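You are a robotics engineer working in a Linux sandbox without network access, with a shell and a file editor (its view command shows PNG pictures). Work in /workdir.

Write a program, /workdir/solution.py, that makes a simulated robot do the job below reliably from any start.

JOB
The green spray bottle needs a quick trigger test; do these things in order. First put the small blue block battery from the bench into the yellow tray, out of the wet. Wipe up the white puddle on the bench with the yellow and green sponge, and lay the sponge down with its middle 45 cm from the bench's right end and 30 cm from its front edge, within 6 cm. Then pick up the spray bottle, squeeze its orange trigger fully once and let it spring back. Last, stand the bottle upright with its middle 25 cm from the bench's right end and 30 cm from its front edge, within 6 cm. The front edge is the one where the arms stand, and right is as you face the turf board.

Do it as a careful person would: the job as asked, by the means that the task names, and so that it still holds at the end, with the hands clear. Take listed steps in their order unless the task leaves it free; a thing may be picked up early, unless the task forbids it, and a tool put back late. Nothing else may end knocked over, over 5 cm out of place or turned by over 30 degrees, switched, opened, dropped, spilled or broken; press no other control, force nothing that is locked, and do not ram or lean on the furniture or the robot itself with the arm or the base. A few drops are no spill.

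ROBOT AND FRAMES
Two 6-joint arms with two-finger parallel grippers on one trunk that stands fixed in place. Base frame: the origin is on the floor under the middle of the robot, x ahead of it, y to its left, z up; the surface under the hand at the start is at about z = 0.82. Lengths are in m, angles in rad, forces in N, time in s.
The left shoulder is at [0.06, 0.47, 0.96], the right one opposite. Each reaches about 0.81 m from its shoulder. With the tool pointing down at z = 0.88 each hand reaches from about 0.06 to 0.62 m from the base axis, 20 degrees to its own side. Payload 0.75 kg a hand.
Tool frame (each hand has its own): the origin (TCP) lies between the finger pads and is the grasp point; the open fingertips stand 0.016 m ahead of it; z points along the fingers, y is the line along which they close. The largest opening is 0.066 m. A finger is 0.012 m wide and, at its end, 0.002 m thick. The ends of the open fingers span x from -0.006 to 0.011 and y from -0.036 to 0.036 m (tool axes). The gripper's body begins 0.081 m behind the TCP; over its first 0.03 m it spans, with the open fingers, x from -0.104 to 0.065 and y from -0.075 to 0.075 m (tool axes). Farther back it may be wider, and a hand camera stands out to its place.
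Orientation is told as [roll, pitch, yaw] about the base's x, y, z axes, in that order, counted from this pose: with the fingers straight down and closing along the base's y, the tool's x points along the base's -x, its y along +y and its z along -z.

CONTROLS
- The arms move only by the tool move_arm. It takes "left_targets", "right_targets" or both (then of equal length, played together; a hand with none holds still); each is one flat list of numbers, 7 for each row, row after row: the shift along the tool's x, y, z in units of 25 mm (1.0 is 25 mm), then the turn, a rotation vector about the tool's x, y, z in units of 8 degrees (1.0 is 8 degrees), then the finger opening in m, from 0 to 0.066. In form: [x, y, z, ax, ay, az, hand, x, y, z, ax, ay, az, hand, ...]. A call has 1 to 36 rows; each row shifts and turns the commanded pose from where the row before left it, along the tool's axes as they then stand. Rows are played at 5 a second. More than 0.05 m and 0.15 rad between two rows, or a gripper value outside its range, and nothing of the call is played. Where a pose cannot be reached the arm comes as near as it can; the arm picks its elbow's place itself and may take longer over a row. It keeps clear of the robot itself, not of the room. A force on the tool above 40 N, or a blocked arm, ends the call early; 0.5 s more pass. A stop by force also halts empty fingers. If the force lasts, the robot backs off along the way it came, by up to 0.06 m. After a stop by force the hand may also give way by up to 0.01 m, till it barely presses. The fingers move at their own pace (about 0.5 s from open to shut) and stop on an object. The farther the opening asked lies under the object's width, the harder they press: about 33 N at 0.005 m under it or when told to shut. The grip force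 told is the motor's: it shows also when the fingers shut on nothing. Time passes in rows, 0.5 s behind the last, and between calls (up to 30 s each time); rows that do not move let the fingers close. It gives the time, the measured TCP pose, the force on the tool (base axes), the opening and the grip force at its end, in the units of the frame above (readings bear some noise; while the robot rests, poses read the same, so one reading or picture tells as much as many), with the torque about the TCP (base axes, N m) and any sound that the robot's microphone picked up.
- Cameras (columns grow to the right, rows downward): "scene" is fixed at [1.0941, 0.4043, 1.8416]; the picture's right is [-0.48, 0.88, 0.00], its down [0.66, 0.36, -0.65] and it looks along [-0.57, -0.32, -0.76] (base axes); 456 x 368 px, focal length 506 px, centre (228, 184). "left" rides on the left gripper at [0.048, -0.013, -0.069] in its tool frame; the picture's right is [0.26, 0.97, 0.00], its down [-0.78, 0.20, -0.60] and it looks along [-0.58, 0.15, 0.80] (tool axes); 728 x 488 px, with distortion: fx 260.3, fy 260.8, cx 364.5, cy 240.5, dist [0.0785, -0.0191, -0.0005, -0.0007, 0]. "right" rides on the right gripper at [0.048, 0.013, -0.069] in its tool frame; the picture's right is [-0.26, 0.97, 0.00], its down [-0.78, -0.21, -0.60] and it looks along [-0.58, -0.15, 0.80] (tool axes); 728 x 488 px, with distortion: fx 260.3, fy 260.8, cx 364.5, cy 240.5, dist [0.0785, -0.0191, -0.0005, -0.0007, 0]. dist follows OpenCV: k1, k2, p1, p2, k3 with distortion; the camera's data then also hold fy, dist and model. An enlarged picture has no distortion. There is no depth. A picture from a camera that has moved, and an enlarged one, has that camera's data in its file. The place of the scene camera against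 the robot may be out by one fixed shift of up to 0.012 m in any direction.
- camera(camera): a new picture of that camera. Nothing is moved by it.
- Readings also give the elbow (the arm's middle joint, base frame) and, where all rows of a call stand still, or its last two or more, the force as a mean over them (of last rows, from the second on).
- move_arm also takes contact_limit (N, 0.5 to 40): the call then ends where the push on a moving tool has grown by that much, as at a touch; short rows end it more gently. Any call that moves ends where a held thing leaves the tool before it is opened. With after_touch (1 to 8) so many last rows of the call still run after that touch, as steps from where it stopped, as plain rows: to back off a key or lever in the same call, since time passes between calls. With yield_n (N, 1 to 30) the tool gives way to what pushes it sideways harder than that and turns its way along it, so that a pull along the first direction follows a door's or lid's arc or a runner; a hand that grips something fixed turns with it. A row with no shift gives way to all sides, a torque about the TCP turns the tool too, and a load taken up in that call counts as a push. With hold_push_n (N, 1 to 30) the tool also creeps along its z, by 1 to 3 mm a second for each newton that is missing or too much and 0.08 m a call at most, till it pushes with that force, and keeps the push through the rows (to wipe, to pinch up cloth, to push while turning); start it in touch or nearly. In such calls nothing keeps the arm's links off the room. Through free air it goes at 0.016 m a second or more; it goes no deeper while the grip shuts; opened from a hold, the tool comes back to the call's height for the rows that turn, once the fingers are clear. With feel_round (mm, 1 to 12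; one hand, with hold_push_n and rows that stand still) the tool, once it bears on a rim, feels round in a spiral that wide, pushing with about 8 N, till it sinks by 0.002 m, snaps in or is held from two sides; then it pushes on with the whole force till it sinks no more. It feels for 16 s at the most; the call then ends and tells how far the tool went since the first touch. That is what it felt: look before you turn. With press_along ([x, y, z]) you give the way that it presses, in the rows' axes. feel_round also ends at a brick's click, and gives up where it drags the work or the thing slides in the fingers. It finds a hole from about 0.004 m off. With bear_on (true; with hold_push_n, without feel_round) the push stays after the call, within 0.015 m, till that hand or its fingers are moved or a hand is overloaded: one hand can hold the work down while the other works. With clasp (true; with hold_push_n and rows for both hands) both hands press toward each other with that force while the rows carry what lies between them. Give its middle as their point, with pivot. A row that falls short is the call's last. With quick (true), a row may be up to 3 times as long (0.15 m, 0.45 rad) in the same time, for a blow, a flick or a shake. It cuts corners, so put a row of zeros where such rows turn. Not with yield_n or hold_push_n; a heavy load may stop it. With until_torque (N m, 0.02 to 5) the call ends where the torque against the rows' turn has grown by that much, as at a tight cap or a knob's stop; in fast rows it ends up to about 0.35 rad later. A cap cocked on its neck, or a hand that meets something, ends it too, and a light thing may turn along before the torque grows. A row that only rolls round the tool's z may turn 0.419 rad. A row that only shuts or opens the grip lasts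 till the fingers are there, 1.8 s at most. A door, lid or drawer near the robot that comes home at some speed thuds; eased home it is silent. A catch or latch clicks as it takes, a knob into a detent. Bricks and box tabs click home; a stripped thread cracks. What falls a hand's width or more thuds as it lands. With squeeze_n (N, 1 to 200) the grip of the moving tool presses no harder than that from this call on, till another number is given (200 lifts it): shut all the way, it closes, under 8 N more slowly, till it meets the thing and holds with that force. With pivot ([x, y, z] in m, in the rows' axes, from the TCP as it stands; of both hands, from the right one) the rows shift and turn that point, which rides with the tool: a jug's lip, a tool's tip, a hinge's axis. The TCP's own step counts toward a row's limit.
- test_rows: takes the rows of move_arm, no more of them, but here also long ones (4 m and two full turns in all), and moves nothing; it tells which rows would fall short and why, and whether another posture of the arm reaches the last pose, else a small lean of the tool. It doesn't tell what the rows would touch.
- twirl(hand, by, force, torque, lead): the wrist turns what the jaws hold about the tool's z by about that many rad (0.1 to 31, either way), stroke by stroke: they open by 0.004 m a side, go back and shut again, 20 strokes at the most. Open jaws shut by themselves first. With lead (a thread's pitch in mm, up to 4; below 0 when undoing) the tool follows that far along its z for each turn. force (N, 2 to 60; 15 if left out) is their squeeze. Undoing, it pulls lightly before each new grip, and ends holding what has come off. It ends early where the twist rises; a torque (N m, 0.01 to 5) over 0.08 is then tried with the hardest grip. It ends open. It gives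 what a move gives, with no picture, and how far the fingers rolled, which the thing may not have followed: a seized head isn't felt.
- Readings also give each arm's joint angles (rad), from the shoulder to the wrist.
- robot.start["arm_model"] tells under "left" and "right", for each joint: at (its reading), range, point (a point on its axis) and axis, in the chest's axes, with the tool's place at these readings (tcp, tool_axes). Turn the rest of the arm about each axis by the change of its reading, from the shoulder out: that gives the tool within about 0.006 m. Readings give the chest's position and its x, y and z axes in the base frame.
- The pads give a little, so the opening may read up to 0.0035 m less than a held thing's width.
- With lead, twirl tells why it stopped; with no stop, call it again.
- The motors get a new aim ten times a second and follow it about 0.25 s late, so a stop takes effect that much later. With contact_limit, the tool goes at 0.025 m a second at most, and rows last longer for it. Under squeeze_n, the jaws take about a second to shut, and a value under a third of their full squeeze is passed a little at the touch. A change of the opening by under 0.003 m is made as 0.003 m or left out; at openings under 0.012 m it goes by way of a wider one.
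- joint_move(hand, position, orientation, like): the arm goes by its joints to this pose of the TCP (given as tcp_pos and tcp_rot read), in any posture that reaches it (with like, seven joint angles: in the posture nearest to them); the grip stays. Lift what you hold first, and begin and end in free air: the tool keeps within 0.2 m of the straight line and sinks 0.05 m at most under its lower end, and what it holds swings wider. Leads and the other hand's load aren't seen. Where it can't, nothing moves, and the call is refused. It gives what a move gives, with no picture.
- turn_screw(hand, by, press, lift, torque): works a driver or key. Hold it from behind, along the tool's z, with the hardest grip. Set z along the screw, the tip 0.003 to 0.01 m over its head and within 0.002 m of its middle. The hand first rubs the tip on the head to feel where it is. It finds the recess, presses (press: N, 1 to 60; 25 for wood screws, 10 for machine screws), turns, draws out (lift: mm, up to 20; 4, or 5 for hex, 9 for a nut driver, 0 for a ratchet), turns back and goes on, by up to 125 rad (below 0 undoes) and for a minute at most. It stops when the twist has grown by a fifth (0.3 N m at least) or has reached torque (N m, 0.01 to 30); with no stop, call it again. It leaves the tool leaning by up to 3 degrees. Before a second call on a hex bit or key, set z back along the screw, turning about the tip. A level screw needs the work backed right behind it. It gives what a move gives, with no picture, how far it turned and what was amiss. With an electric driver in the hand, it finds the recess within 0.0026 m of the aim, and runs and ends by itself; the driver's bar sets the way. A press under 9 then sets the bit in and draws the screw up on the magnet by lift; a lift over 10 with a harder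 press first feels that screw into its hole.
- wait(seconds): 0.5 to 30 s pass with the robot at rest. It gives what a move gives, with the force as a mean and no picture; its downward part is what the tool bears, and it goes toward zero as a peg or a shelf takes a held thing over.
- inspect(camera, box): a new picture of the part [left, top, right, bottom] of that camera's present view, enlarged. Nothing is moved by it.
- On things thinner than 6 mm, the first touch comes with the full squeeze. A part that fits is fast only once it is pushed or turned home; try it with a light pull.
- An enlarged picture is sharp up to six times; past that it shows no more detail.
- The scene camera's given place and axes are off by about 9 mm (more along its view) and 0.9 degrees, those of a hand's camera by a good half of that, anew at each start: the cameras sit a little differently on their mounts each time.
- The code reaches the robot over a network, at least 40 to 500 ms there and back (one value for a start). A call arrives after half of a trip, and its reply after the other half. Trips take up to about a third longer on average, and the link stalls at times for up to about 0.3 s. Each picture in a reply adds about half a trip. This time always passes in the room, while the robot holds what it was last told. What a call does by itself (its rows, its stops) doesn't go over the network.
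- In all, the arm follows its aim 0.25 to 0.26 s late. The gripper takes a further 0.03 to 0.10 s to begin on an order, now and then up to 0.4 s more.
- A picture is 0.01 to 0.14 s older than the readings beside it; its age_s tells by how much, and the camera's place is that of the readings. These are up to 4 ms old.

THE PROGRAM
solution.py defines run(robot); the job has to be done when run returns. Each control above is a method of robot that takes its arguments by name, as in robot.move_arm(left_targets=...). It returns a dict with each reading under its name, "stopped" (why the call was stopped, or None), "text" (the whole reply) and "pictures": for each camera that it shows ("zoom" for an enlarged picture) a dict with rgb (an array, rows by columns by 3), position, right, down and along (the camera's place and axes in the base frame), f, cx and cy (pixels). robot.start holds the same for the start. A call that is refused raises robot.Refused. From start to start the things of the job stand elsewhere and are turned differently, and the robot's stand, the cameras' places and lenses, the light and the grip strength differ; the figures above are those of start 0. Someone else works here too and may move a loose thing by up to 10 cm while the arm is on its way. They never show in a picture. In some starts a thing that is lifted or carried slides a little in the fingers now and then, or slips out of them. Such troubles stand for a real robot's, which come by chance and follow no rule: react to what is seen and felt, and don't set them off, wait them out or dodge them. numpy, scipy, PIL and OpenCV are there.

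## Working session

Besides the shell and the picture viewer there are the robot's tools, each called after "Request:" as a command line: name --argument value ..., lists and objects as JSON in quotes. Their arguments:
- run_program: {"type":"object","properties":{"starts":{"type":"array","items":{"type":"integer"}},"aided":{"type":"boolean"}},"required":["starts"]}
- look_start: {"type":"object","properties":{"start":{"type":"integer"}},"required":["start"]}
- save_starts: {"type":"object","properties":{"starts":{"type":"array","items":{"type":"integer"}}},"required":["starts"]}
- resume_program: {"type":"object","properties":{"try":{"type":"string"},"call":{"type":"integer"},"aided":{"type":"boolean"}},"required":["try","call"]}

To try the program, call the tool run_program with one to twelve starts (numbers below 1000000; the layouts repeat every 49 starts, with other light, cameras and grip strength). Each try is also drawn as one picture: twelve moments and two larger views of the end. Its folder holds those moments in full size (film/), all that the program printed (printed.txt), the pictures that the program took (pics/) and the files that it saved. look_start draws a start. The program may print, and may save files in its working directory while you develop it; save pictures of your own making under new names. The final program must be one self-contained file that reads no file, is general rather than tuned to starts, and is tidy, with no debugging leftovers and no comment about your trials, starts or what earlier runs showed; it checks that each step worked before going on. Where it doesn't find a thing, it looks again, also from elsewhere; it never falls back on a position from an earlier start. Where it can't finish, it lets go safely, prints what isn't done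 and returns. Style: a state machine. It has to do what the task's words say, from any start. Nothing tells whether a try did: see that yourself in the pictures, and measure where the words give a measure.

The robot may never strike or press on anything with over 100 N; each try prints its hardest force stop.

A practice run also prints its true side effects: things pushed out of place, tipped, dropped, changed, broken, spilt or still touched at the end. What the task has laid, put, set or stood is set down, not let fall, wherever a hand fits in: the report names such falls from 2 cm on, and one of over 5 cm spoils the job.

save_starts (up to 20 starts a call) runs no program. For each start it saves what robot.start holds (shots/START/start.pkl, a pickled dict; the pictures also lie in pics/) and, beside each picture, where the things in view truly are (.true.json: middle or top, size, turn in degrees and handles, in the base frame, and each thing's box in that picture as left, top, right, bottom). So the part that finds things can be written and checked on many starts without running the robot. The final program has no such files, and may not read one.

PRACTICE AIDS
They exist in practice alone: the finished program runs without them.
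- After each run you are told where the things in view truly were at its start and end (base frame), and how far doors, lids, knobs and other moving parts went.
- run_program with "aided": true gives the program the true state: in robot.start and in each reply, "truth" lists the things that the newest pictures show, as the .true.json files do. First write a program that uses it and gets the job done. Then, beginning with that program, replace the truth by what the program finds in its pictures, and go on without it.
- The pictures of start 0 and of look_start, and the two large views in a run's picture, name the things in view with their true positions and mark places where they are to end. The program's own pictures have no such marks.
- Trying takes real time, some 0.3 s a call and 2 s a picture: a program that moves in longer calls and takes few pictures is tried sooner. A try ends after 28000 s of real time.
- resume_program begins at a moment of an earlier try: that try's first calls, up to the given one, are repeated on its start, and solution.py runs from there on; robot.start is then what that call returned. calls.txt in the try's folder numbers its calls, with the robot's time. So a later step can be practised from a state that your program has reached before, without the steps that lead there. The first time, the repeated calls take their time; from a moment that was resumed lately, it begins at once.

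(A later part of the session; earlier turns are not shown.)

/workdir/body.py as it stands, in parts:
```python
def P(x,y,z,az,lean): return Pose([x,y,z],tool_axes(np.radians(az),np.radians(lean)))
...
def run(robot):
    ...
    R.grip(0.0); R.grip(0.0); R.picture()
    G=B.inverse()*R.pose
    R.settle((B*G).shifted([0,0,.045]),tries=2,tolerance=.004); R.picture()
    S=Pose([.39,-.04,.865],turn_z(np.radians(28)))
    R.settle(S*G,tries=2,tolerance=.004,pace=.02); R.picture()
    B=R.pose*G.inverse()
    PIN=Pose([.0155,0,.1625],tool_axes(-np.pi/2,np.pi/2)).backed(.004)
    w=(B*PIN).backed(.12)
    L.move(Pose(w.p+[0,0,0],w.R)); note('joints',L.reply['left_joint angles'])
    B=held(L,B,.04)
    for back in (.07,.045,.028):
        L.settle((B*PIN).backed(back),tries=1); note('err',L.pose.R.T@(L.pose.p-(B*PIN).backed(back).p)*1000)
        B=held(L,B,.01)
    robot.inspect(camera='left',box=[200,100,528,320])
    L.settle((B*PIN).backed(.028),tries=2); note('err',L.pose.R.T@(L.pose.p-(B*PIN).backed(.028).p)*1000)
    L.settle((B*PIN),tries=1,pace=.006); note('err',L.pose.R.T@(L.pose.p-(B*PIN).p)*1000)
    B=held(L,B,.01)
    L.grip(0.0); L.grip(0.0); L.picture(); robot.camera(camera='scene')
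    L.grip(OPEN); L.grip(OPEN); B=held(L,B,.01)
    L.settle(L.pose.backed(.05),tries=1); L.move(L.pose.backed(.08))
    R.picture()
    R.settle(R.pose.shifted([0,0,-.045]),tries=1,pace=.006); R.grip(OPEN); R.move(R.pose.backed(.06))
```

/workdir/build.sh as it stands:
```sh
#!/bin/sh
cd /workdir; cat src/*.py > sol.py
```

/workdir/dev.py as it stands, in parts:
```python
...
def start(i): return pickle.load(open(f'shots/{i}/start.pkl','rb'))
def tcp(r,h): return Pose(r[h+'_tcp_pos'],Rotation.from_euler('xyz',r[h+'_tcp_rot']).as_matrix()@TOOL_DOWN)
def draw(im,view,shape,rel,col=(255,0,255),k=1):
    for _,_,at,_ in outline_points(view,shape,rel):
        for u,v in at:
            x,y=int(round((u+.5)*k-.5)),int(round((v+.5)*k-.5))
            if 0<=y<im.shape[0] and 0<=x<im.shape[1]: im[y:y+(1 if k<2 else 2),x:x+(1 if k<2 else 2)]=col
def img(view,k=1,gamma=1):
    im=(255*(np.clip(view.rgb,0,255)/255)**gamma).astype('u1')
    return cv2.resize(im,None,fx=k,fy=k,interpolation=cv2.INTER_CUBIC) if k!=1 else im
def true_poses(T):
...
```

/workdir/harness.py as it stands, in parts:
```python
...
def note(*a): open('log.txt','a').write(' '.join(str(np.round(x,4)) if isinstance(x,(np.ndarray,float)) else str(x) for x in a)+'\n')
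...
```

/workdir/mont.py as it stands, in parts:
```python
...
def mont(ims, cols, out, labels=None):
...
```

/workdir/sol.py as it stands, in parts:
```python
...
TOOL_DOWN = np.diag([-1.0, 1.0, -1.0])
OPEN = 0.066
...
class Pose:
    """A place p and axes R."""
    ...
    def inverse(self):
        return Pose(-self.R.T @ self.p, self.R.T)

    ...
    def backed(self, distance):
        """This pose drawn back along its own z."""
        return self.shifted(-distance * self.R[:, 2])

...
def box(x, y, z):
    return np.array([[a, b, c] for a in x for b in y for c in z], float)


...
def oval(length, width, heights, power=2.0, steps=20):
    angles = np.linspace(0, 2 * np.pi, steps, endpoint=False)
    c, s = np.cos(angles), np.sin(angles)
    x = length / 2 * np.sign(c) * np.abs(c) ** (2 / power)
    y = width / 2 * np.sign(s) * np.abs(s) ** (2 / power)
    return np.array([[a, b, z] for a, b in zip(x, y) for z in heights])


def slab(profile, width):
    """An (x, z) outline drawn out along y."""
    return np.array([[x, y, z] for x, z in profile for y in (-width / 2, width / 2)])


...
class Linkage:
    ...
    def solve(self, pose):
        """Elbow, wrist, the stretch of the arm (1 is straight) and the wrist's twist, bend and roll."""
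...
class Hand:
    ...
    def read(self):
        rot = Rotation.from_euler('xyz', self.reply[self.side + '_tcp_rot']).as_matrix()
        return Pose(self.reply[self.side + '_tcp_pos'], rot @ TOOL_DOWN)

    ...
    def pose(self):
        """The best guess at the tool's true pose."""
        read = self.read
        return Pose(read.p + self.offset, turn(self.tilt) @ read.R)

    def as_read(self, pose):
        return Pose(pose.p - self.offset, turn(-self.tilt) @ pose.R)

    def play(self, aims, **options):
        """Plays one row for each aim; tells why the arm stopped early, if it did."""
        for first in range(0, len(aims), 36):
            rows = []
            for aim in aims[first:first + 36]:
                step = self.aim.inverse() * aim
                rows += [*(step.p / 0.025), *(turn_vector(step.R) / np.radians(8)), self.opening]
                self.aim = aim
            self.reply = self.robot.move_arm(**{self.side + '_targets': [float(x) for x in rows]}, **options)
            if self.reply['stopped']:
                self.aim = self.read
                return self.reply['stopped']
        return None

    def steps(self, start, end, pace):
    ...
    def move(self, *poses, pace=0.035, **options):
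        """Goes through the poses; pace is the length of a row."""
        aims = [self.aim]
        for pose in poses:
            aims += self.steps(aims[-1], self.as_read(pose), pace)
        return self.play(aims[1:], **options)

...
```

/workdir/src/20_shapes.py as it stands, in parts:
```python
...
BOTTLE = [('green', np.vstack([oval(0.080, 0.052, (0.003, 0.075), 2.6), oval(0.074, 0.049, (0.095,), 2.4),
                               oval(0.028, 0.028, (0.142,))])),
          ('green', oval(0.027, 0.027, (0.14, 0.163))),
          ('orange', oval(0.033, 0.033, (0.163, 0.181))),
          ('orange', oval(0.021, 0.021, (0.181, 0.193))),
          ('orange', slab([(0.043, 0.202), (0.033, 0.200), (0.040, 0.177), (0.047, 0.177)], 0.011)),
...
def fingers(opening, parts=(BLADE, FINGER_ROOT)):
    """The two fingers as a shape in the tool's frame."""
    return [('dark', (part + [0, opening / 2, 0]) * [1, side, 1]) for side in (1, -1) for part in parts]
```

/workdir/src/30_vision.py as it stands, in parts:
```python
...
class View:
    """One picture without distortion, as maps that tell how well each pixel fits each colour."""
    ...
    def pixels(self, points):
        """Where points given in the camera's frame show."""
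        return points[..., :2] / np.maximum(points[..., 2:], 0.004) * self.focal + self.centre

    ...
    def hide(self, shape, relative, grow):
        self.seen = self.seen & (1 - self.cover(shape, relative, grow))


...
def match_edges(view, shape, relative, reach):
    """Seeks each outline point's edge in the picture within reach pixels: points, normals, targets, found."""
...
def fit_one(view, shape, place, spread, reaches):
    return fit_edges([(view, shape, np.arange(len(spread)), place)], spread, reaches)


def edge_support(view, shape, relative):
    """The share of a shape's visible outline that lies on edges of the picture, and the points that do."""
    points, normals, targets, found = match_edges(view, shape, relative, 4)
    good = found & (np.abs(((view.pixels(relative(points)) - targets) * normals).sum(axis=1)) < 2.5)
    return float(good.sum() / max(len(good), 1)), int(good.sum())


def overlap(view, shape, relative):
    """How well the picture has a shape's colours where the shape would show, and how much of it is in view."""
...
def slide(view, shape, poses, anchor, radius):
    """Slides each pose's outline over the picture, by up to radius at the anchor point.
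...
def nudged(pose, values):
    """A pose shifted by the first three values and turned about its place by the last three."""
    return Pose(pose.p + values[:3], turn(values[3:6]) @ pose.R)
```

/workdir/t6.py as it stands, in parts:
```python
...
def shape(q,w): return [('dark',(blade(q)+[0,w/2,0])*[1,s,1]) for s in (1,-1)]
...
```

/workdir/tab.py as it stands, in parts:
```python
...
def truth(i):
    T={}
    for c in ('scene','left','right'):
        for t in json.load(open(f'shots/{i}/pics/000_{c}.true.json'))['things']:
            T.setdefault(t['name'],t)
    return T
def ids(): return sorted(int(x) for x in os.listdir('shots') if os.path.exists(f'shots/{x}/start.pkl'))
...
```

View /workdir/start0/pics/000_scene.png

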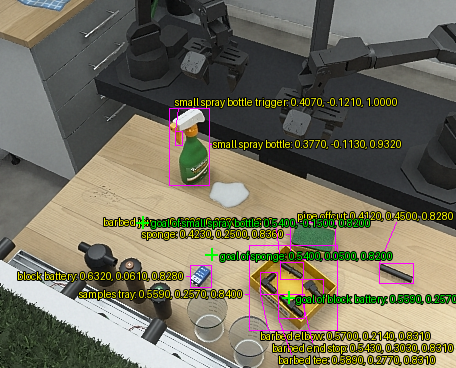

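```bash
cd /workdir; ls runs/008_start4; cat runs/008_start4/log.txt | cut -c1-260; cat pics.py; cat tab.py mont.py; python3 -c "
import json;d=json.load(open('shots/4/pics/000_scene.true.json')) if 0 else None
import glob;print(glob.glob('shots/4/**',recursive=True))"
```

```text
calls.txt
film
film.png
log.txt
pics
printed.txt
rec.pkl
rel23.pkl
rel25.pkl
rel27.pkl
rel29.pkl
rel34.pkl
rel41.pkl
solution.py
  #1 1.0 r 1  [0.2614, -0.1257, 1.1206] F [-8.1, -16.1, -12.4] w 0.066 0.0 
  #2 3.7 l 10  [0.3013, 0.3968, 0.9994] F [11.7, -4.1, 3.5] w 0.066 0.1 
  #3 camera {'camera': 'left'}
True [ 0.0457 -0.0136 -0.0682]
  #4 5.8 r 5  [0.2344, -0.225, 1.1108] F [4.4, 11.7, 8.5] w 0.066 0.1 
  #5 camera {'camera': 'right'}
True [ 0.0483  0.0073 -0.068 ]
  #6 camera {'camera': 'right'}
locate (0.8826530612244898, 173) [ 0.2943 -0.2327  0.82  ] 4.7989 dz 0.001 tilt [ 0.4391 -2.3744  0.    ]
  #7 8.2 r 4  [0.2636, -0.2386, 1.079] F [1.8, 7.7, 7.6] w 0.066 0.1 
  #8 camera {'camera': 'right'}
locate (0.8048780487804879, 165) [ 0.2922 -0.2314  0.82  ] 4.9361 dz -0.0014 tilt [ 5.0540e-01 -3.4618e+00  2.8000e-03]
  #9 10.4 r 5  [0.2876, -0.2341, 1.0407] F [-0.4, 1.6, 6.3] w 0.066 0.1 
  #10 11.3 r 1  [0.2886, -0.2323, 1.0338] F [-0.3, -0.4, 5.0] w 0.066 0.0 
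  #11 12.2 r 1  [0.2885, -0.2318, 1.0334] F [-1.5, -3.0, 1.7] w 0.066 0.0 
err [ 0.2435 -0.0928 -1.968 ]
  #12 camera {'camera': 'right'}
locate (0.8366533864541833, 210) [ 0.2905 -0.2302  0.82  ] 4.3361 dz 0.0011 tilt [ 1.4324 -3.6187 -0.0245]
  #13 14.0 r 2  [0.2883, -0.2314, 1.0334] F [-2.4, -5.5, 0.1] w 0.0237 33.1 
  #14 15.1 r 2  [0.2883, -0.2314, 1.0334] F [-2.1, -5.3, 0.2] w 0.0237 33.1 
  #15 camera {'camera': 'right'}
  #16 17.0 r 4  [0.2864, -0.2322, 1.0656] F [-3.6, -4.5, -15.2] w 0.0237 33.2 
  #17 18.2 r 2  [0.2887, -0.2295, 1.0755] F [1.9, -1.9, -15.4] w 0.0237 32.9 
  #18 camera {'camera': 'right'}
  #19 21.5 r 11  [0.3884, -0.0448, 1.0857] F [-14.2, -20.1, -16.1] w 0.0237 32.7 
  #20 22.4 r 1  [0.3898, -0.0421, 1.0781] F [-14.1, -21.8, -17.3] w 0.0237 33.2 
  #21 camera {'camera': 'right'}
  #22 26.0 l 18  [0.3303, 0.1886, 1.0254] F [1.6, 2.6, 6.2] w 0.066 0.0 ["left hand out of reach, approached as far as the arm can: row 12 (row 12: the arm can't take that pose from this posture; short by 0.005 m and 0.017 rad)"]
joints [0.787, -0.36, 0.0, 2.4, 0.531, 0.068, -0.559]
  #23 camera {'camera': 'left'}
held (0.7285714285714285, 102) moved [-27.3006  -4.3276 -30.6707] [ 6.9132 -3.0484 -0.4646] in tool [ -74.8324 -116.903   186.0623]
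  #24 27.6 l 7  [0.3308, 0.1814, 1.0097] F [-7.4, 8.1, -0.2] w 0.066 0.0 ["left hand out of reach, approached as far as the arm can: row 2 (row 2: the arm can't take that pose from this posture; short by 0.007 m and 0.017 rad)"]
err [  60.8847   91.619  -106.8482]
  #25 camera {'camera': 'left'}
held (0.7647058823529411, 91) moved [-2.4557 -0.9059  2.3726] [-0.5339 -0.0032 -0.0698] in tool [ -92.7581 -112.4843  169.8702]
  #26 28.9 l 3  [0.3314, 0.1795, 1.0083] F [-7.8, 8.1, -0.6] w 0.066 0.1 ["left hand out of reach, approached as far as the arm can: row 1 (row 1: the arm can't take that pose from this posture; short by 0.006 m and 0.0 rad)"]
err [  73.6683   98.3041 -124.8646]
  #27 camera {'camera': 'left'}
held (0.7416666666666667, 89) moved [-1.3618 -0.0264  1.1072] [-0.3261 -0.1188 -0.0656] in tool [ -93.8952 -111.5929  166.834 ]
  #28 30.4 l 2  [0.3331, 0.1776, 1.0066] F [-7.4, 8.1, 0.3] w 0.066 0.0 ["left hand out of reach, approached as far as the arm can: row 1 (row 1: the arm can't take that pose from this posture; short by 0.006 m and 0.0 rad)"]
err [  82.0586  103.5727 -134.8841]
  #29 camera {'camera': 'left'}
held (0.7416666666666667, 89) moved [ 0.0197 -7.0976  6.5603] [ 1.2349 -0.0302 -1.7109] in tool [-103.1015 -116.4557  164.5904]
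  #30 inspect {'camera': 'left', 'box': [200, 100, 528, 320]}
  #31 32.1 l 1  [0.3384, 0.1709, 1.0075] F [-9.5, 6.7, -0.2] w 0.066 0.2 
  #32 33.1 l 1  [0.3401, 0.1691, 1.0094] F [-9.1, 5.6, -1.6] w 0.066 0.0 
err [  84.395   103.0738 -130.6652]
  #33 35.0 l 5  [0.3562, 0.1529, 0.9959] F [-6.8, 9.8, 0.5] w 0.066 0.1 
err [  97.6579  111.2414 -127.672 ]
  #34 camera {'camera': 'left'}
held (0.6916666666666667, 83) moved [-0.0135 -1.8632  5.4482] [ 1.1015  0.4979 -1.0337] in tool [-102.5224 -114.0231  130.5225]
  #35 36.9 l 2  [0.3574, 0.1523, 0.9959] F [-5.3, 6.3, 0.0] w 0.0 22.5 
  #36 38.0 l 2  [0.3575, 0.1522, 0.996] F [-4.7, 5.2, -0.1] w 0.0 22.6 
  #37 camera {'camera': 'left'}
  #38 camera {'camera': 'scene'}
  #39 40.3 l 2  [0.3573, 0.1523, 0.9956] F [-6.0, 7.3, -0.1] w 0.0658 0.0 
  #40 41.4 l 2  [0.3575, 0.1521, 0.9958] F [-5.4, 6.0, 0.1] w 0.0658 0.1 
  #41 camera {'camera': 'left'}
held (0.6923076923076923, 81) moved [ 0.8624  0.1847 -0.0104] [-0.0294  0.2268 -0.2945] in tool [-101.7589 -113.7783  129.8862]
  #42 42.8 l 20  [0.3574, 0.1523, 0.9953] F [0.9, -4.0, -0.7] w 0.0658 0.0 ["left hand out of reach, approached as far as the arm can: row 1 (row 1: the arm can't take that pose from this posture; short by 0.009 m and 0.017 rad)"]
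  #43 44.2 l 2  [0.3224, 0.1885, 1.0042] F [9.5, -8.8, -1.2] w 0.0658 0.0 
  #44 camera {'camera': 'right'}
  #45 46.9 r 8  [0.3911, -0.0379, 1.0322] F [10.7, 16.8, 10.1] w 0.0239 32.6 
  #46 49.1 r 2  [0.3912, -0.038, 1.0324] F [0.2, 0.8, 0.1] w 0.066 0.0 
  #47 50.2 r 2  [0.3652, -0.0523, 1.0642] F [0.2, -1.0, -8.7] w 0.066 0.1 
cpu 1.6108
import sys,glob
from mont import *
import cv2
run=sys.argv[1]; sel=sys.argv[2].split(',') if len(sys.argv)>2 and sys.argv[2]!='all' else None
k=float(sys.argv[3]) if len(sys.argv)>3 else .6; cols=int(sys.argv[4]) if len(sys.argv)>4 else 4
F=sorted(glob.glob(f'runs/{run}/pics/*.png'))
if sel: F=[f for f in F if str(int(f.split('/')[-1][:3])) in sel]
ims=[cv2.resize(np.array(Image.open(f).convert('RGB')),None,fx=k,fy=k,interpolation=cv2.INTER_AREA) for f in F]
mont(ims,cols,'v/z.png',[f.split('/')[-1][:-4] for f in F])
import json,glob,pickle,os,numpy as np
def truth(i):
    T={}
    for c in ('scene','left','right'):
        for t in json.load(open(f'shots/{i}/pics/000_{c}.true.json'))['things']:
            T.setdefault(t['name'],t)
    return T
def ids(): return sorted(int(x) for x in os.listdir('shots') if os.path.exists(f'shots/{x}/start.pkl'))
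if __name__=='__main__':
  names=set()
  for i in ids():
    T=truth(i); names|=set(T)
    s=pickle.load(open(f'shots/{i}/start.pkl','rb'))
    g=lambda n:(T[n]['centre'][:2],T[n].get('yaw')) if n in T else None
    b=T.get('bench top')
    print(i,'bat',g('block battery'),'tray',g('samples tray'),'sp',g('sponge')[0] if g('sponge') else None,'bot',g('small spray bottle'),'bench',(b['top'],b['size'],b['yaw']) if b else None)
  print(names)
import sys, pickle, numpy as np
from PIL import Image, ImageDraw
def mont(ims, cols, out, labels=None):
    w=max(i.shape[1] for i in ims); h=max(i.shape[0] for i in ims)
    rows=(len(ims)+cols-1)//cols
    M=Image.new('RGB',(w*cols,h*rows))
    d=ImageDraw.Draw(M)
    for k,i in enumerate(ims):
        M.paste(Image.fromarray(i),((k%cols)*w,(k//cols)*h))
        if labels: d.text(((k%cols)*w+3,(k//cols)*h+3),str(labels[k]),fill=(255,255,0))
    M.save(out)
if __name__=='__main__':
    a,b=int(sys.argv[1]),int(sys.argv[2]); cam=sys.argv[3]
    ims=[pickle.load(open(f'shots/{i}/start.pkl','rb'))['pictures'][cam]['rgb'] for i in range(a,b)]
    mont(ims,int(sys.argv[4]),sys.argv[5],list(range(a,b)))
['shots/4/', 'shots/4/start.pkl', 'shots/4/pics', 'shots/4/pics/000_scene.png', 'shots/4/pics/000_left.json', 'shots/4/pics/000_left.png', 'shots/4/pics/000_scene.json', 'shots/4/pics/000_scene.true.json', 'shots/4/pics/000_right.true.json', 'shots/4/pics/000_right.png', 'shots/4/pics/000_left.true.json', 'shots/4/pics/000_right.json']
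```

```bash
cd /workdir; python3 - <<'E'
import re
s=open('src/40_arm.py').read()
s=s.replace("""            if self.reply['stopped']:
                self.aim = self.read
                return self.reply['stopped']
        return None
""","""            if self.reply['stopped'] or 'out of reach' in self.reply['text']:
                self.aim = self.read
                return self.reply['stopped'] or 'out of reach'
        return None

    def swing(self, pose):
        \"\"\"Goes to a pose by the joints, which lets the wrist pass through its straight position.\"\"\"
        wanted = self.as_read(pose)
        like = list(self.reply[self.side + '_joint angles'][:4]) + list(self.linkage.solve(wanted)[3:])
        self.reply = self.robot.joint_move(
            hand=self.side, position=wanted.p.tolist(), like=[float(angle) for angle in like],
            orientation=Rotation.from_matrix(wanted.R @ TOOL_DOWN).as_euler('xyz').tolist())
        self.aim = self.read if self.reply['stopped'] else wanted
        return self.reply['stopped']
""")
open('src/40_arm.py','w').write(s)
b=open('body.py').read()
b=b.replace("""    L.move(Pose(w.p+[0,0,0],w.R)); note('joints',L.reply['left_joint angles'])""","""    L.swing(w); note('joints',L.reply['left_joint angles'])""")
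b=b.replace("""L.move(L.pose.backed(.08))
""","""L.move(L.pose.backed(.08)); L.swing(P(.3,.4,1.0,-20,0)); note('joints',L.reply['left_joint angles'])
""")
open('body.py','w').write(b)
E
./build.sh; cat sol.py body.py harness.py > solution.py; python3 -c "
from dev import *
s=start(4); print(np.array(s['arm_model']['left']['range']).T, np.array(s['arm_model']['right']['range']).T)"
```

```text
[[-3.0543 -1.8151  0.      0.0349 -3.0543 -1.8326 -3.0543]
 [ 3.0543  1.2217  0.      3.1067  3.0543  2.1991  3.0543]] [[-3.0543 -1.8151  0.      0.0349 -3.0543 -1.8326 -3.0543]
 [ 3.0543  1.2217  0.      3.1067  3.0543  2.1991  3.0543]]
```

Request:
run_program --starts '[4]' --aided true

```text
start 4: the program ran to its end; ended at 55 s after 47 calls; force stops 0; side effects: sponge was laid on the spill, not wiped over it; picture: runs/009_start4/film.png
truly, at the start (base frame, m): block battery middle [0.509, 0.033, 0.828], turned 29.0 degrees; samples tray middle [0.566, 0.203, 0.84], turned -117.0 degrees; sponge middle [0.325, 0.137, 0.836]; bench top top [0.615, 0.32, 0.82], turned -90.0 degrees; small spray bottle trigger middle [0.322, -0.219, 1.0], turned to -0.0 degrees (shut 0.0, open 20.0); small spray bottle middle [0.291, -0.223, 0.932], turned -173.0 degrees; barbed tee middle [0.533, 0.189, 0.831], turned -117.0 degrees; barbed end stop middle [0.574, 0.155, 0.831], turned -127.0 degrees; barbed elbow middle [0.563, 0.247, 0.831], turned -117.0 degrees; pipe offcut middle [0.406, 0.4, 0.828], turned -90.0 degrees; barbed joiner middle [0.608, 0.215, 0.831], turned -109.0 degrees; catch cup middle [0.721, 0.09, 0.868], turned -90.0 degrees
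truly, at the end (base frame, m): block battery middle [0.509, 0.033, 0.828], turned 29.0 degrees; samples tray middle [0.566, 0.203, 0.84], turned -117.0 degrees; sponge middle [0.325, 0.137, 0.836]; small spray bottle trigger middle [0.422, -0.007, 1.0], turned to -0.0 degrees (shut 0.0, open 20.0); small spray bottle middle [0.395, -0.022, 0.932], turned -149.0 degrees; pipe offcut middle [0.406, 0.4, 0.828], turned -90.0 degrees; barbed elbow middle [0.563, 0.247, 0.831], turned -117.0 degrees; barbed tee middle [0.533, 0.189, 0.831], turned -117.0 degrees; barbed end stop middle [0.574, 0.155, 0.831], turned -127.0 degrees; insulating tape middle [0.545, 0.635, 0.829], turned -90.0 degrees; sprinkler cap with the brown nozzle middle [0.731, -0.085, 0.946], turned -90.0 degrees; barbed joiner middle [0.608, 0.215, 0.831], turned -109.0 degrees; sprinkler cap with the green nozzle middle [0.736, -0.015, 0.911], turned -90.0 degrees; sprinkler riser with the brown nozzle middle [0.731, -0.085, 0.9], slid to -0.0 (shut 0.0, open 0.08); filter head middle [0.726, -0.18, 0.917], turned -90.0 degrees; tall pop-up sprinkler middle [0.731, -0.085, 0.88], turned -90.0 degrees
truly, parts that move: small spray bottle trigger turns from 0 (shut) to 20 (open) degrees: -0 at the start, -0 to 20 on the way, -0 at the end; sprinkler riser with the brown nozzle slides from 0 (shut) to 80 (open) mm: -0 at the start, -0 to -0 on the way, -0 at the end; sprinkler riser with the green nozzle slides from 0 (shut) to 45 (open) mm: -0 at the start, -0 to -0 on the way, -0 at the end
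```

```bash
cd /workdir; sed -n '/#22/,$p' runs/009_start4/log.txt | cut -c1-230; ls runs/009_start4/pics | tr '\n' ' '; python3 pics.py 009_start4 all .5 4
```

```text
  #22 camera {'camera': 'left'}
held (0.5609756097560976, 161) moved [-25.1464 -17.1273 -17.1113] [ 5.4264 -3.5979 -0.8219] in tool [ 15.2483 -32.5537 126.6295]
  #23 27.7 l 6  [0.3429, 0.0196, 1.0122] F [-6.0, 11.4, 2.9] w 0.066 0.0 
err [ 4.7337 -1.489  -3.5345]
  #24 camera {'camera': 'left'}
held (0.5063694267515924, 159) moved [1.4597 0.8492 5.9176] [-0.8948 -2.0935 -1.5953] in tool [-8.8253  3.3342 77.741 ]
  #25 29.5 l 3  [0.3578, -0.0058, 1.0209] F [-7.2, 10.4, 2.5] w 0.066 0.0 
err [-1.0628 -2.6082  0.1438]
  #26 camera {'camera': 'left'}
held (0.49044585987261147, 154) moved [2.1342 2.5912 0.6435] [ 0.9442  0.8046 -0.3954] in tool [ 3.303   4.5136 47.3968]
  #27 31.0 l 2  [0.3696, -0.018, 1.0205] F [-9.2, 11.1, 1.9] w 0.066 0.0 
err [ 0.2926 -0.7581  0.7191]
  #28 camera {'camera': 'left'}
held (0.4791666666666667, 161) moved [ 1.0452  1.3751 -0.2124] [ 0.5038 -0.0177 -0.3519] in tool [ 2.6952  1.3991 30.52  ]
  #29 inspect {'camera': 'left', 'box': [200, 100, 528, 320]}
  #30 32.7 l 1  [0.3723, -0.0165, 1.0169] F [-6.2, 7.0, -0.6] w 0.066 0.0 
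  #31 33.7 l 1  [0.3742, -0.0154, 1.0171] F [2.9, -5.0, 0.5] w 0.066 0.0 
err [4.1694 2.302  1.3028]
  #32 35.4 l 5  [0.3822, -0.0378, 1.025] F [-6.6, 12.2, 2.0] w 0.066 0.0 
err [-5.3123  1.1523 -3.5027]
  #33 camera {'camera': 'left'}
held (0.5235457063711911, 189) moved [2.2688 0.9617 0.4928] [0.8236 0.0326 0.9081] in tool [7.5886 0.3852 7.1937]
  #34 37.8 l 2  [0.3806, -0.04, 1.0239] F [-7.4, 8.4, 1.8] w 0.0512 33.2 ['heard: click']
  #35 38.9 l 2  [0.3808, -0.04, 1.0238] F [-6.9, 7.6, 1.5] w 0.0512 32.9 
  #36 camera {'camera': 'left'}
  #37 camera {'camera': 'scene'}
  #38 40.9 l 2  [0.3829, -0.0393, 1.0251] F [-5.0, 7.3, 1.8] w 0.066 0.0 
  #39 42.1 l 2  [0.383, -0.0393, 1.025] F [-4.8, 6.9, 1.7] w 0.066 0.1 
  #40 camera {'camera': 'left'}
held (0.5543175487465181, 199) moved [ 0.7942 -0.3248 -0.6618] [ 0.7762 -1.1225 -0.1505] in tool [8.0284 1.0514 6.1254]
  #41 44.3 l 5  [0.3616, -0.0001, 1.0135] F [8.2, -12.8, -5.7] w 0.066 0.1 
  #42 45.6 l 3  [0.3287, 0.0667, 1.0035] F [7.4, -11.1, -6.8] w 0.066 0.1 
  #43 48.9 l 0 {'hand': 'left', 'position': [0.3, 0.4, 1.0], 'like': [0.881, 0.112, 0.0, 2.313, 0.0, 1.3589569586798915, 0.06515969816648566], 'orientation': [0.0, 0.0, -0.3490658503988659]} [0.2979, 0.4005, 0.99] F [2.3, -2.2, -8
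joints [0.29, -0.314, 0.0, 2.135, -0.007, 1.354, -0.065]
  #44 camera {'camera': 'right'}
  #45 51.6 r 8  [0.3923, -0.0391, 1.0339] F [12.0, 18.6, 9.3] w 0.0239 33.2 
  #46 53.8 r 2  [0.3925, -0.0392, 1.034] F [2.6, -0.6, -0.1] w 0.0655 0.1 
  #47 54.9 r 2  [0.3693, -0.0552, 1.0679] F [0.5, -1.7, -9.9] w 0.0655 0.0 
cpu 1.5052
000_left.json 000_left.png 000_right.json 000_right.png 000_scene.json 000_scene.png 003_left.json 003_left.png 006_right.json 006_right.png 007_right.json 007_right.png 009_right.json 009_right.png 013_right.json 013_right.png 016_right.json 016_right.png 020_right.json 020_right.png 023_right.json 023_right.png 026_left.json 026_left.png 028_left.json 028_left.png 030_left.json 030_left.png 033_left.json 033_left.png 034_zoom.json 034_zoom.png 038_left.json 038_left.png 042_left.json 042_left.png 043_scene.json 043_scene.png 046_left.json 046_left.png 051_right.json 051_right.png 
```

View /workdir/v/z.png

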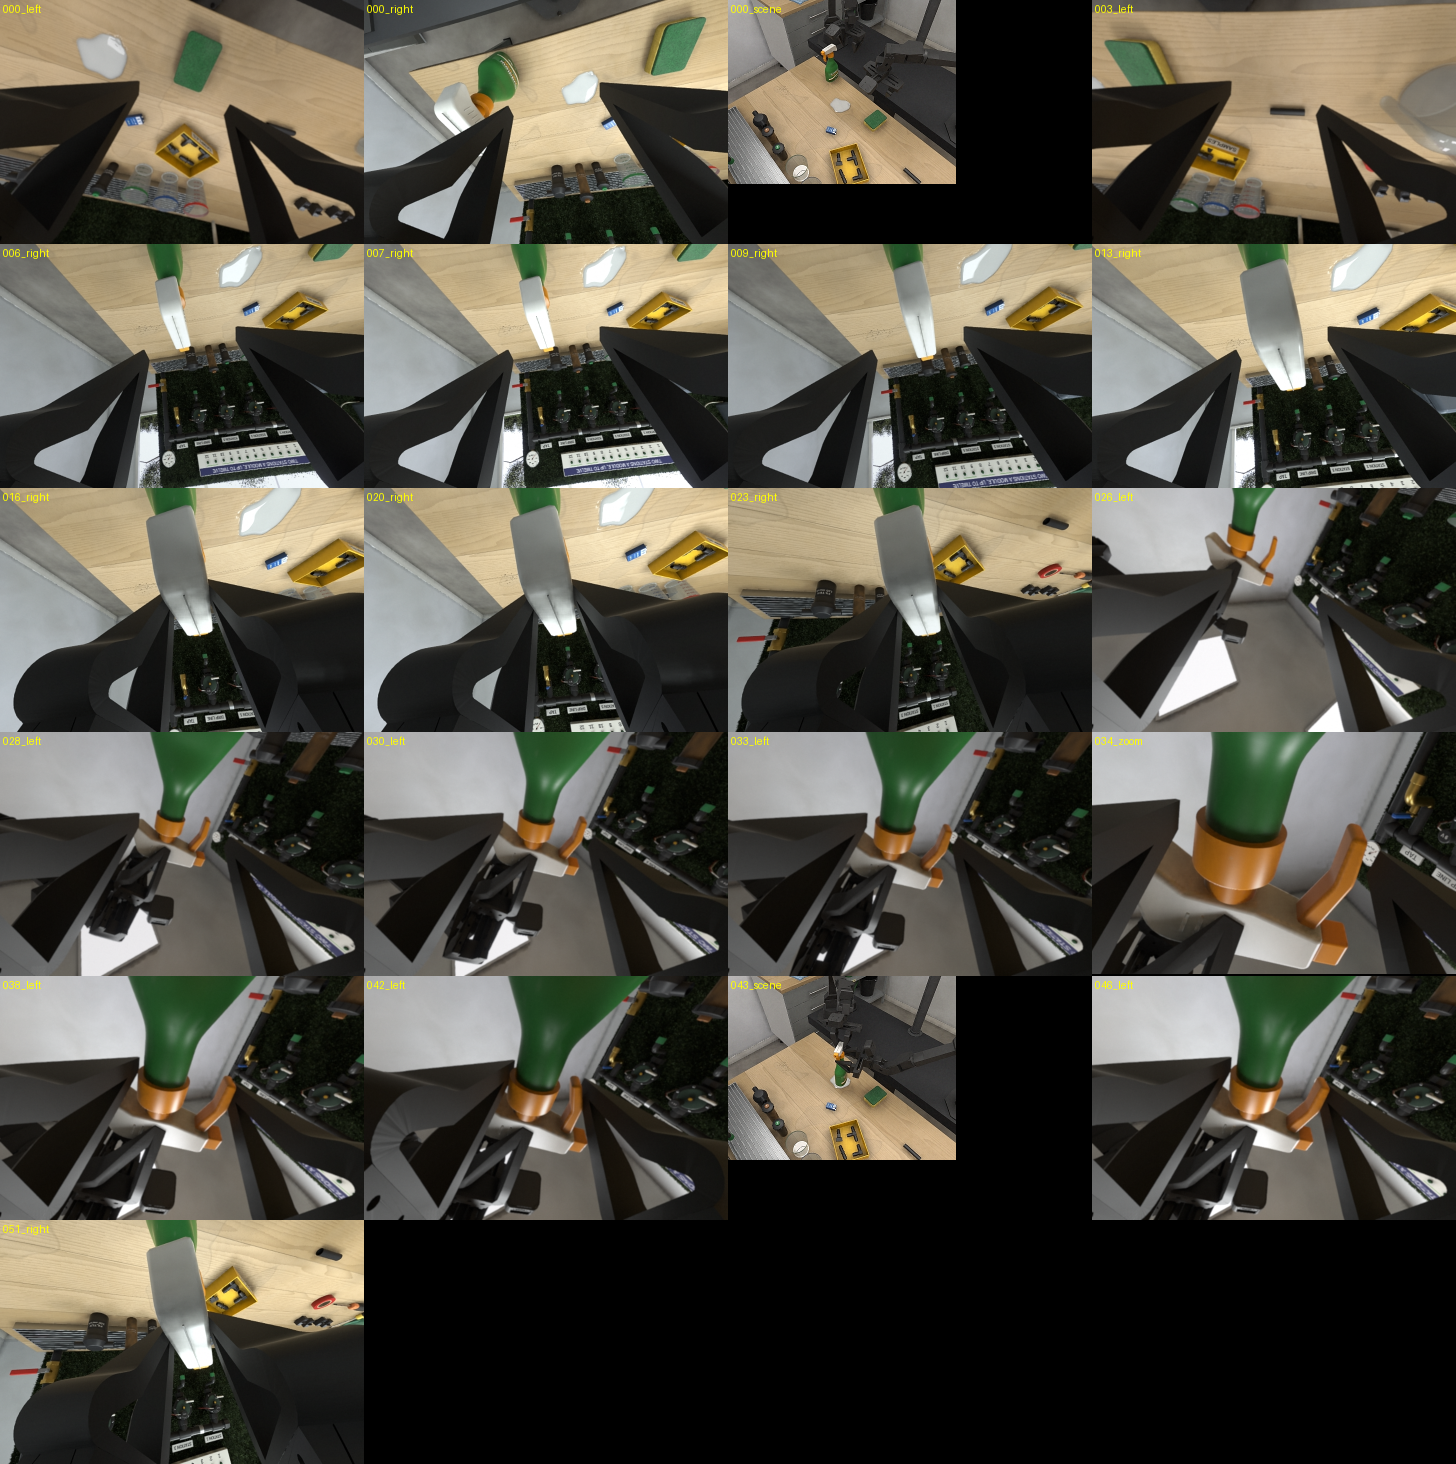

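```bash
cd /workdir; cat > rec.py <<'E'
import pickle, cv2, numpy as np
def load(run):
    L=pickle.load(open(f'runs/{run}/rec.pkl','rb'))
    for _,_,rep in L:
        for p in rep['pictures'].values(): p['rgb']=cv2.imdecode(p['rgb'],1)
    return L
E
cat > t9.py <<'E'
from dev import *
from rec import load
L=load('009_start4'); ims=[]
wood=View(L[3][2]['pictures']['left']).wood
for n in (22,24,28,33):
    v=View(L[n][2]['pictures']['left'],wood); rel=Pose(*pickle.load(open(f'runs/009_start4/rel{n}.pkl','rb')))
    im=img(v,3,.7); draw(im,v,BOTTLE,rel,k=3)
    c=v.pixels(rel([0.01,0,.16])); x0=int(np.clip(c[0]*3-375,0,im.shape[1]-750)); y0=int(np.clip(c[1]*3-400,0,im.shape[0]-750))
    ims.append(im[y0:y0+750,x0:x0+750]); print(v.wood)
mont(ims,2,'v/z.png')
E
python3 t9.py
```

```text
[173.7288 150.452  117.0604]
[173.7288 150.452  117.0604]
[173.7288 150.452  117.0604]
[173.7288 150.452  117.0604]
```

View /workdir/v/z.png

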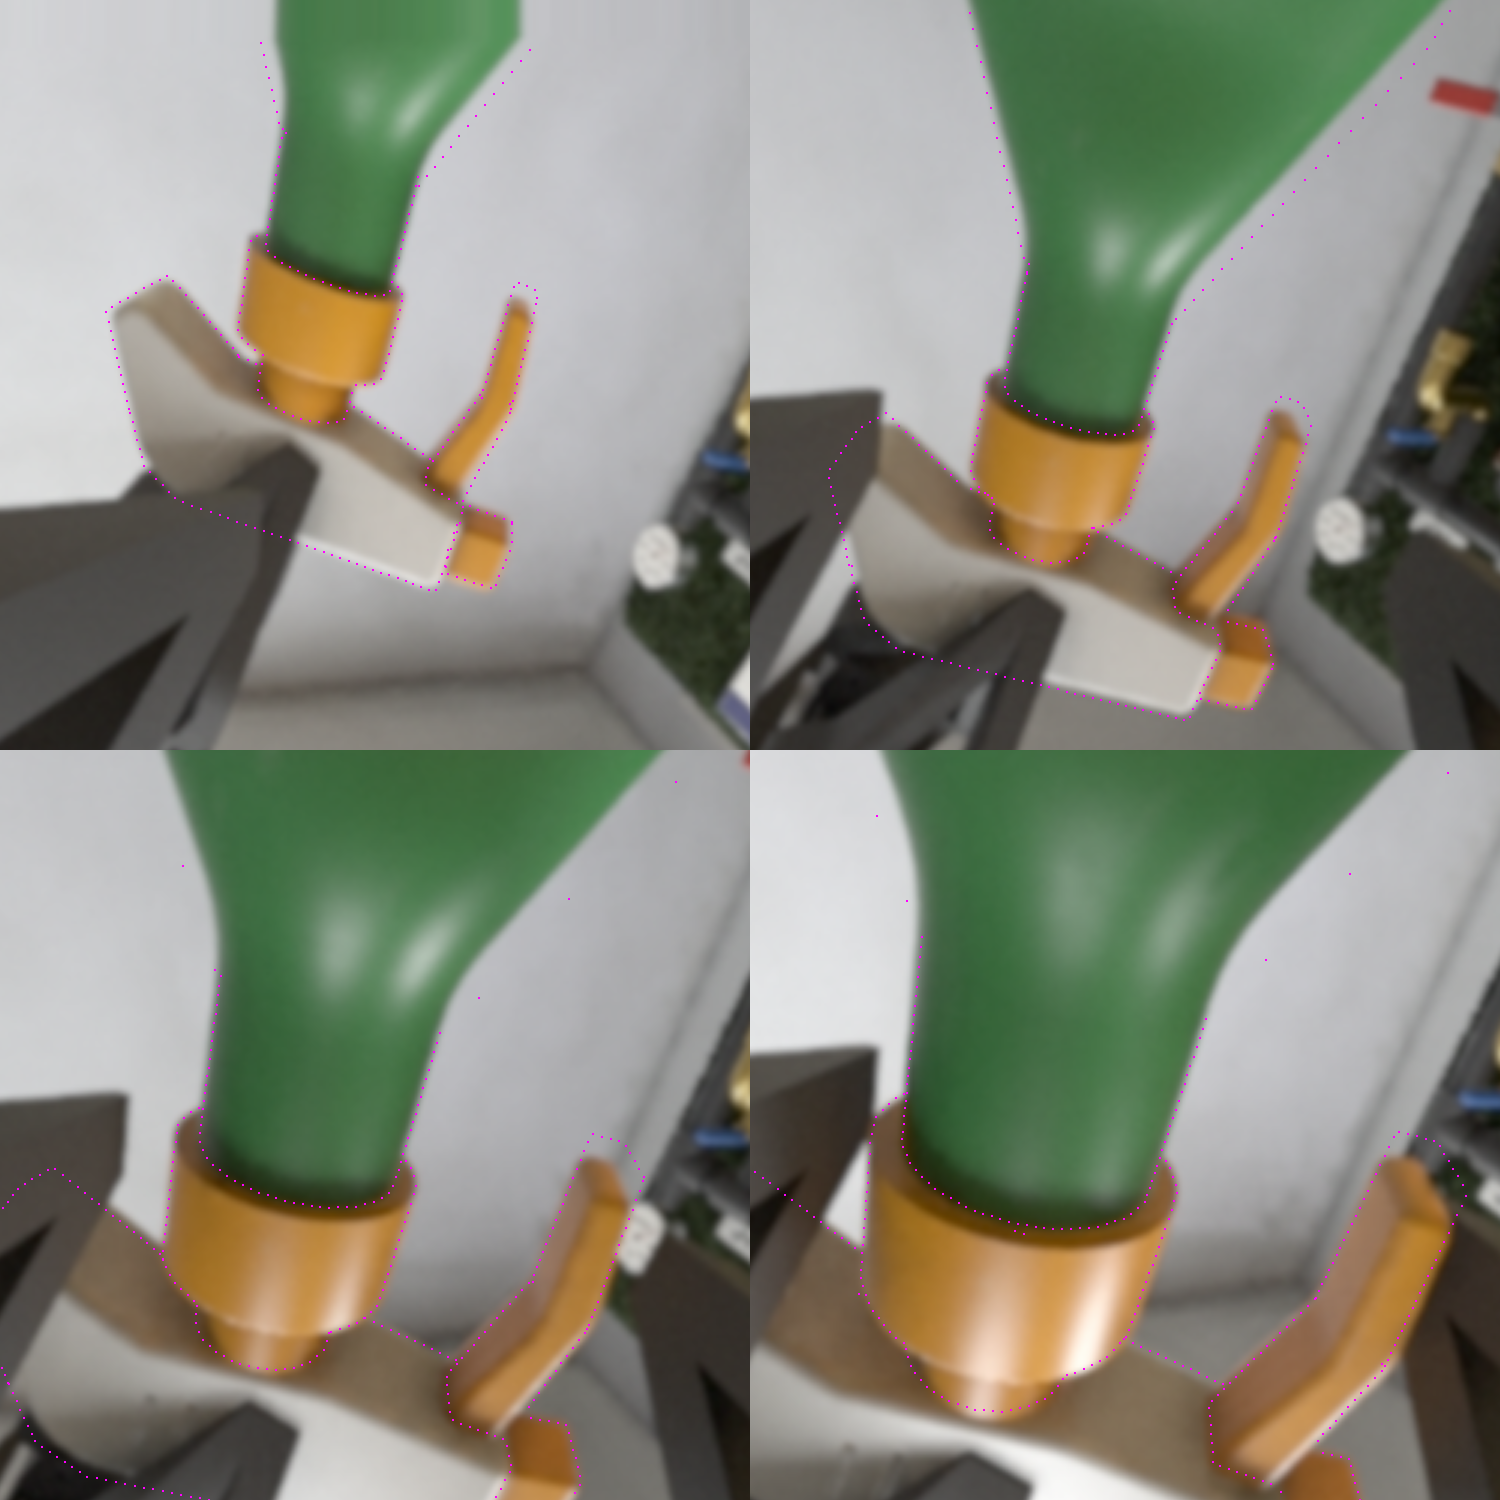

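```bash
cd /workdir; cat > t10.py <<'E'
from dev import *
from rec import load
from scipy.optimize import least_squares
L=load('009_start4')
D=dict(L0=.080,W0=.052,z1=.075,L1=.074,W1=.049,z2=.095,n3=.028,z3=.140,neck=.027,col=.033,c0=.163,c1=.181,stem=.021,
 ta=.043,tb=.033,kb=.040,kf=.047,kz=.177,eb=.039,ef=.044,ez=.155,tw=.011,hw=.022,hf=.044,nf=.059,n0=.207,n1=.221,nw=.007,tx=-.041,tz=.185,tx2=-.036,tz2=.180,b1=-.035,b2=-.031,b3=-.023,u1=.192,u2=.194,u3=.203,top=.223)
K=list(D)
def shape(d):
    g=type('o',(),d)
    return [('green', np.vstack([oval(g.L0,g.W0,(0.003,g.z1),2.6),oval(g.L1,g.W1,(g.z2,),2.4),oval(g.n3,g.n3,(g.z3,))])),
          ('green', oval(g.neck,g.neck,(0.135,g.c0))),
          ('orange', oval(g.col,g.col,(g.c0,g.c1))),
          ('orange', oval(g.stem,g.stem,(g.c1,g.u2))),
          ('orange', slab([(g.ta, 0.202), (g.tb, 0.200), (g.kb,g.kz), (g.kf,g.kz)], g.tw)),
          ('orange', slab([(g.kf,g.kz), (g.kb,g.kz), (g.eb,g.ez), (g.ef,g.ez)], g.tw)),
          ('white', slab([(g.hf, 0.225), (g.b3, g.top), (g.b2, 0.217), (g.b1, 0.205), (-0.018, g.u1),(0.012, g.u2), (g.hf, g.u3)], g.hw)),
          ('white', slab([(g.b1, 0.205), (g.tx,g.tz), (g.tx2,g.tz2), (-0.018, g.u1)], g.hw)),
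          ('orange', box((g.hf+.001,g.nf), (-g.nw,g.nw), (g.n0,g.n1)))]
V=[]
wood=View(L[3][2]['pictures']['left']).wood
for n in (22,24,26,28,33):
    v=View(L[n][2]['pictures']['left'],wood); rel=Pose(*pickle.load(open(f'runs/009_start4/rel{n}.pkl','rb')))
    v.seen&=(cv2.dilate((v.rgb.max(2)<55).astype('u1')*(v.colour['green']<.3),np.ones((3,3)))==0)|(v.colour['orange']>2)|True
    v.hide(fingers(OPEN),Pose([0.0457,-0.0136,-0.0682],(tcp(L[0][2],'left').inverse()*View(L[0][2]['pictures']['left']).camera).R).inverse(),3)
    V.append([v,rel])
for i in ids():
    s=start(i); P=true_poses(truth(i))
    if 'bottle' not in P: continue
    for c in ('left','right'):
        v=View(s['pictures'][c]); tool=tcp(s,c); v.hide(fingers(OPEN),v.camera.inverse()*tool,12)
        a=overlap(v,BOTTLE,v.camera.inverse()*P['bottle'])[1]
        if a<.9: continue
        f=slide(v,BOTTLE,[P['bottle']],P['bottle']([0,0,.12]),.04)
        if not f: continue
        an=P['bottle']([0,0,.12]); d=v.camera.inverse()(an)[2]; pt=v.camera(np.r_[(f[0][2]-v.centre)/v.focal,1]*d)
        at=Pose(pt,P['bottle'].R); off=Pose([0,0,-.12],np.eye(3))
        pl=lambda x:v.camera.inverse()*nudged(at,x)*off
        x=fit_one(v,BOTTLE,pl,[.01]*3+[.06]*3,(14,10,6,4,4)); sc=edge_support(v,BOTTLE,pl(x))
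        if sc[0]>.7 and sc[1]>150: V.append([v,pl(x)])
print(len(V))
d=dict(D)
for it in range(5):
    S=shape(d); A=[];B=[]
    dS=[shape({**d,k:d[k]+1e-4}) for k in K]
    N=np.eye(len(K))/.003**2; g=-np.array([d[k]-D[k] for k in K])/.003**2
    for j,item in enumerate(V):
        v,rel=item; off=Pose([0,0,-.15],np.eye(3)); at=rel*off.inverse()
        pl=lambda x:nudged(at,x)*off
        x=fit_one(v,S,pl,[.005]*3+[.03]*3,(6,4)); rel=item[1]=pl(x); at=rel*off.inverse()
        pts,nr,tg,fo=match_edges(v,S,rel,12 if j<5 else 5); pts,nr,tg=pts[fo],nr[fo],tg[fo]
        miss=((v.pixels(rel(pts))-tg)*nr).sum(1)
        allc=np.vstack([c for _,c in S]); dist=np.linalg.norm(pts[:,None]-allc[None],axis=2)
        # which two corners each point lies between
        W=np.zeros((len(pts),len(allc))); o=0; best=np.full(len(pts),9.)
        for _,c in S:
            px=v.pixels(rel(c)); h=cv2.convexHull(px.astype('f4'),returnPoints=False)[:,0]
            for a,b in zip(h,np.roll(h,-1)):
                e=c[b]-c[a]; t=np.clip((pts-c[a])@e/(e@e+1e-18),0,1); r=np.linalg.norm(c[a]+t[:,None]*e-pts,axis=1); m=r<best
                W[m]=0; W[m,o+a]=1-t[m]; W[m,o+b]=t[m]; best[m]=r[m]
            o+=len(c)
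        Js=np.array([((v.pixels(rel(W@np.vstack([c for _,c in s2])))-v.pixels(rel(W@allc)))*nr).sum(1)/1e-4 for s2 in dS]).T
        Jp=np.array([((v.pixels(pl(e)(pts))-v.pixels(rel(pts)))*nr).sum(1)/1e-5 for e in 1e-5*np.eye(6)]).T
        w=.3/(1+(miss/(4 if j<5 else 1.5))**2)**2
        H=Jp.T@(Jp*w[:,None])+np.diag(np.array([.005]*3+[.03]*3)**-2.); C=Js.T@(Jp*w[:,None]); Hi=np.linalg.inv(H)
        N+=Js.T@(Js*w[:,None])-C@Hi@C.T; g-=Js.T@(w*miss)-C@Hi@(Jp.T@(w*miss))
    # keep the scale
    u=np.array([1. if k in('L0',) else 0 for k in K])
    st=np.linalg.solve(N,g); d={k:d[k]+s for k,s in zip(K,st)}
    print(it,np.round([edge_support(v,shape(d),rel)[0] for v,rel in V[:5]],2),np.mean([edge_support(v,shape(d),rel)[0] for v,rel in V[5:]]))
print({k:round(d[k],4) for k in K})
E
python3 t10.py
```

```text
22
0 [0.71 0.67 0.63 0.58 0.57] 0.862111800952436
1 [0.71 0.7  0.65 0.61 0.61] 0.8719641487540342
2 [0.71 0.73 0.64 0.62 0.6 ] 0.8793314731715965
3 [0.71 0.74 0.65 0.62 0.6 ] 0.8791850179542381
4 [0.7  0.73 0.65 0.63 0.61] 0.8783549254158907
{'L0': np.float64(0.0816), 'W0': np.float64(0.0507), 'z1': np.float64(0.0789), 'L1': np.float64(0.0717), 'W1': np.float64(0.0474), 'z2': np.float64(0.0909), 'n3': np.float64(0.0256), 'z3': np.float64(0.1382), 'neck': np.float64(0.0271), 'col': np.float64(0.0329), 'c0': np.float64(0.1621), 'c1': np.float64(0.1808), 'stem': np.float64(0.0217), 'ta': np.float64(0.0395), 'tb': np.float64(0.0317), 'kb': np.float64(0.0424), 'kf': np.float64(0.0472), 'kz': np.float64(0.1735), 'eb': np.float64(0.0396), 'ef': np.float64(0.0438), 'ez': np.float64(0.1554), 'tw': np.float64(0.0128), 'hw': np.float64(0.023), 'hf': np.float64(0.044), 'nf': np.float64(0.0582), 'n0': np.float64(0.2071), 'n1': np.float64(0.2223), 'nw': np.float64(0.0075), 'tx':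 np.float64(-0.0396), 'tz': np.float64(0.1858), 'tx2': np.float64(-0.0338), 'tz2': np.float64(0.1806), 'b1': np.float64(-0.0352), 'b2': np.float64(-0.0302), 'b3': np.float64(-0.0233), 'u1': np.float64(0.1917), 'u2': np.float64(0.1946), 'u3': np.float64(0.2043), 'top': np.float64(0.2213)}
```

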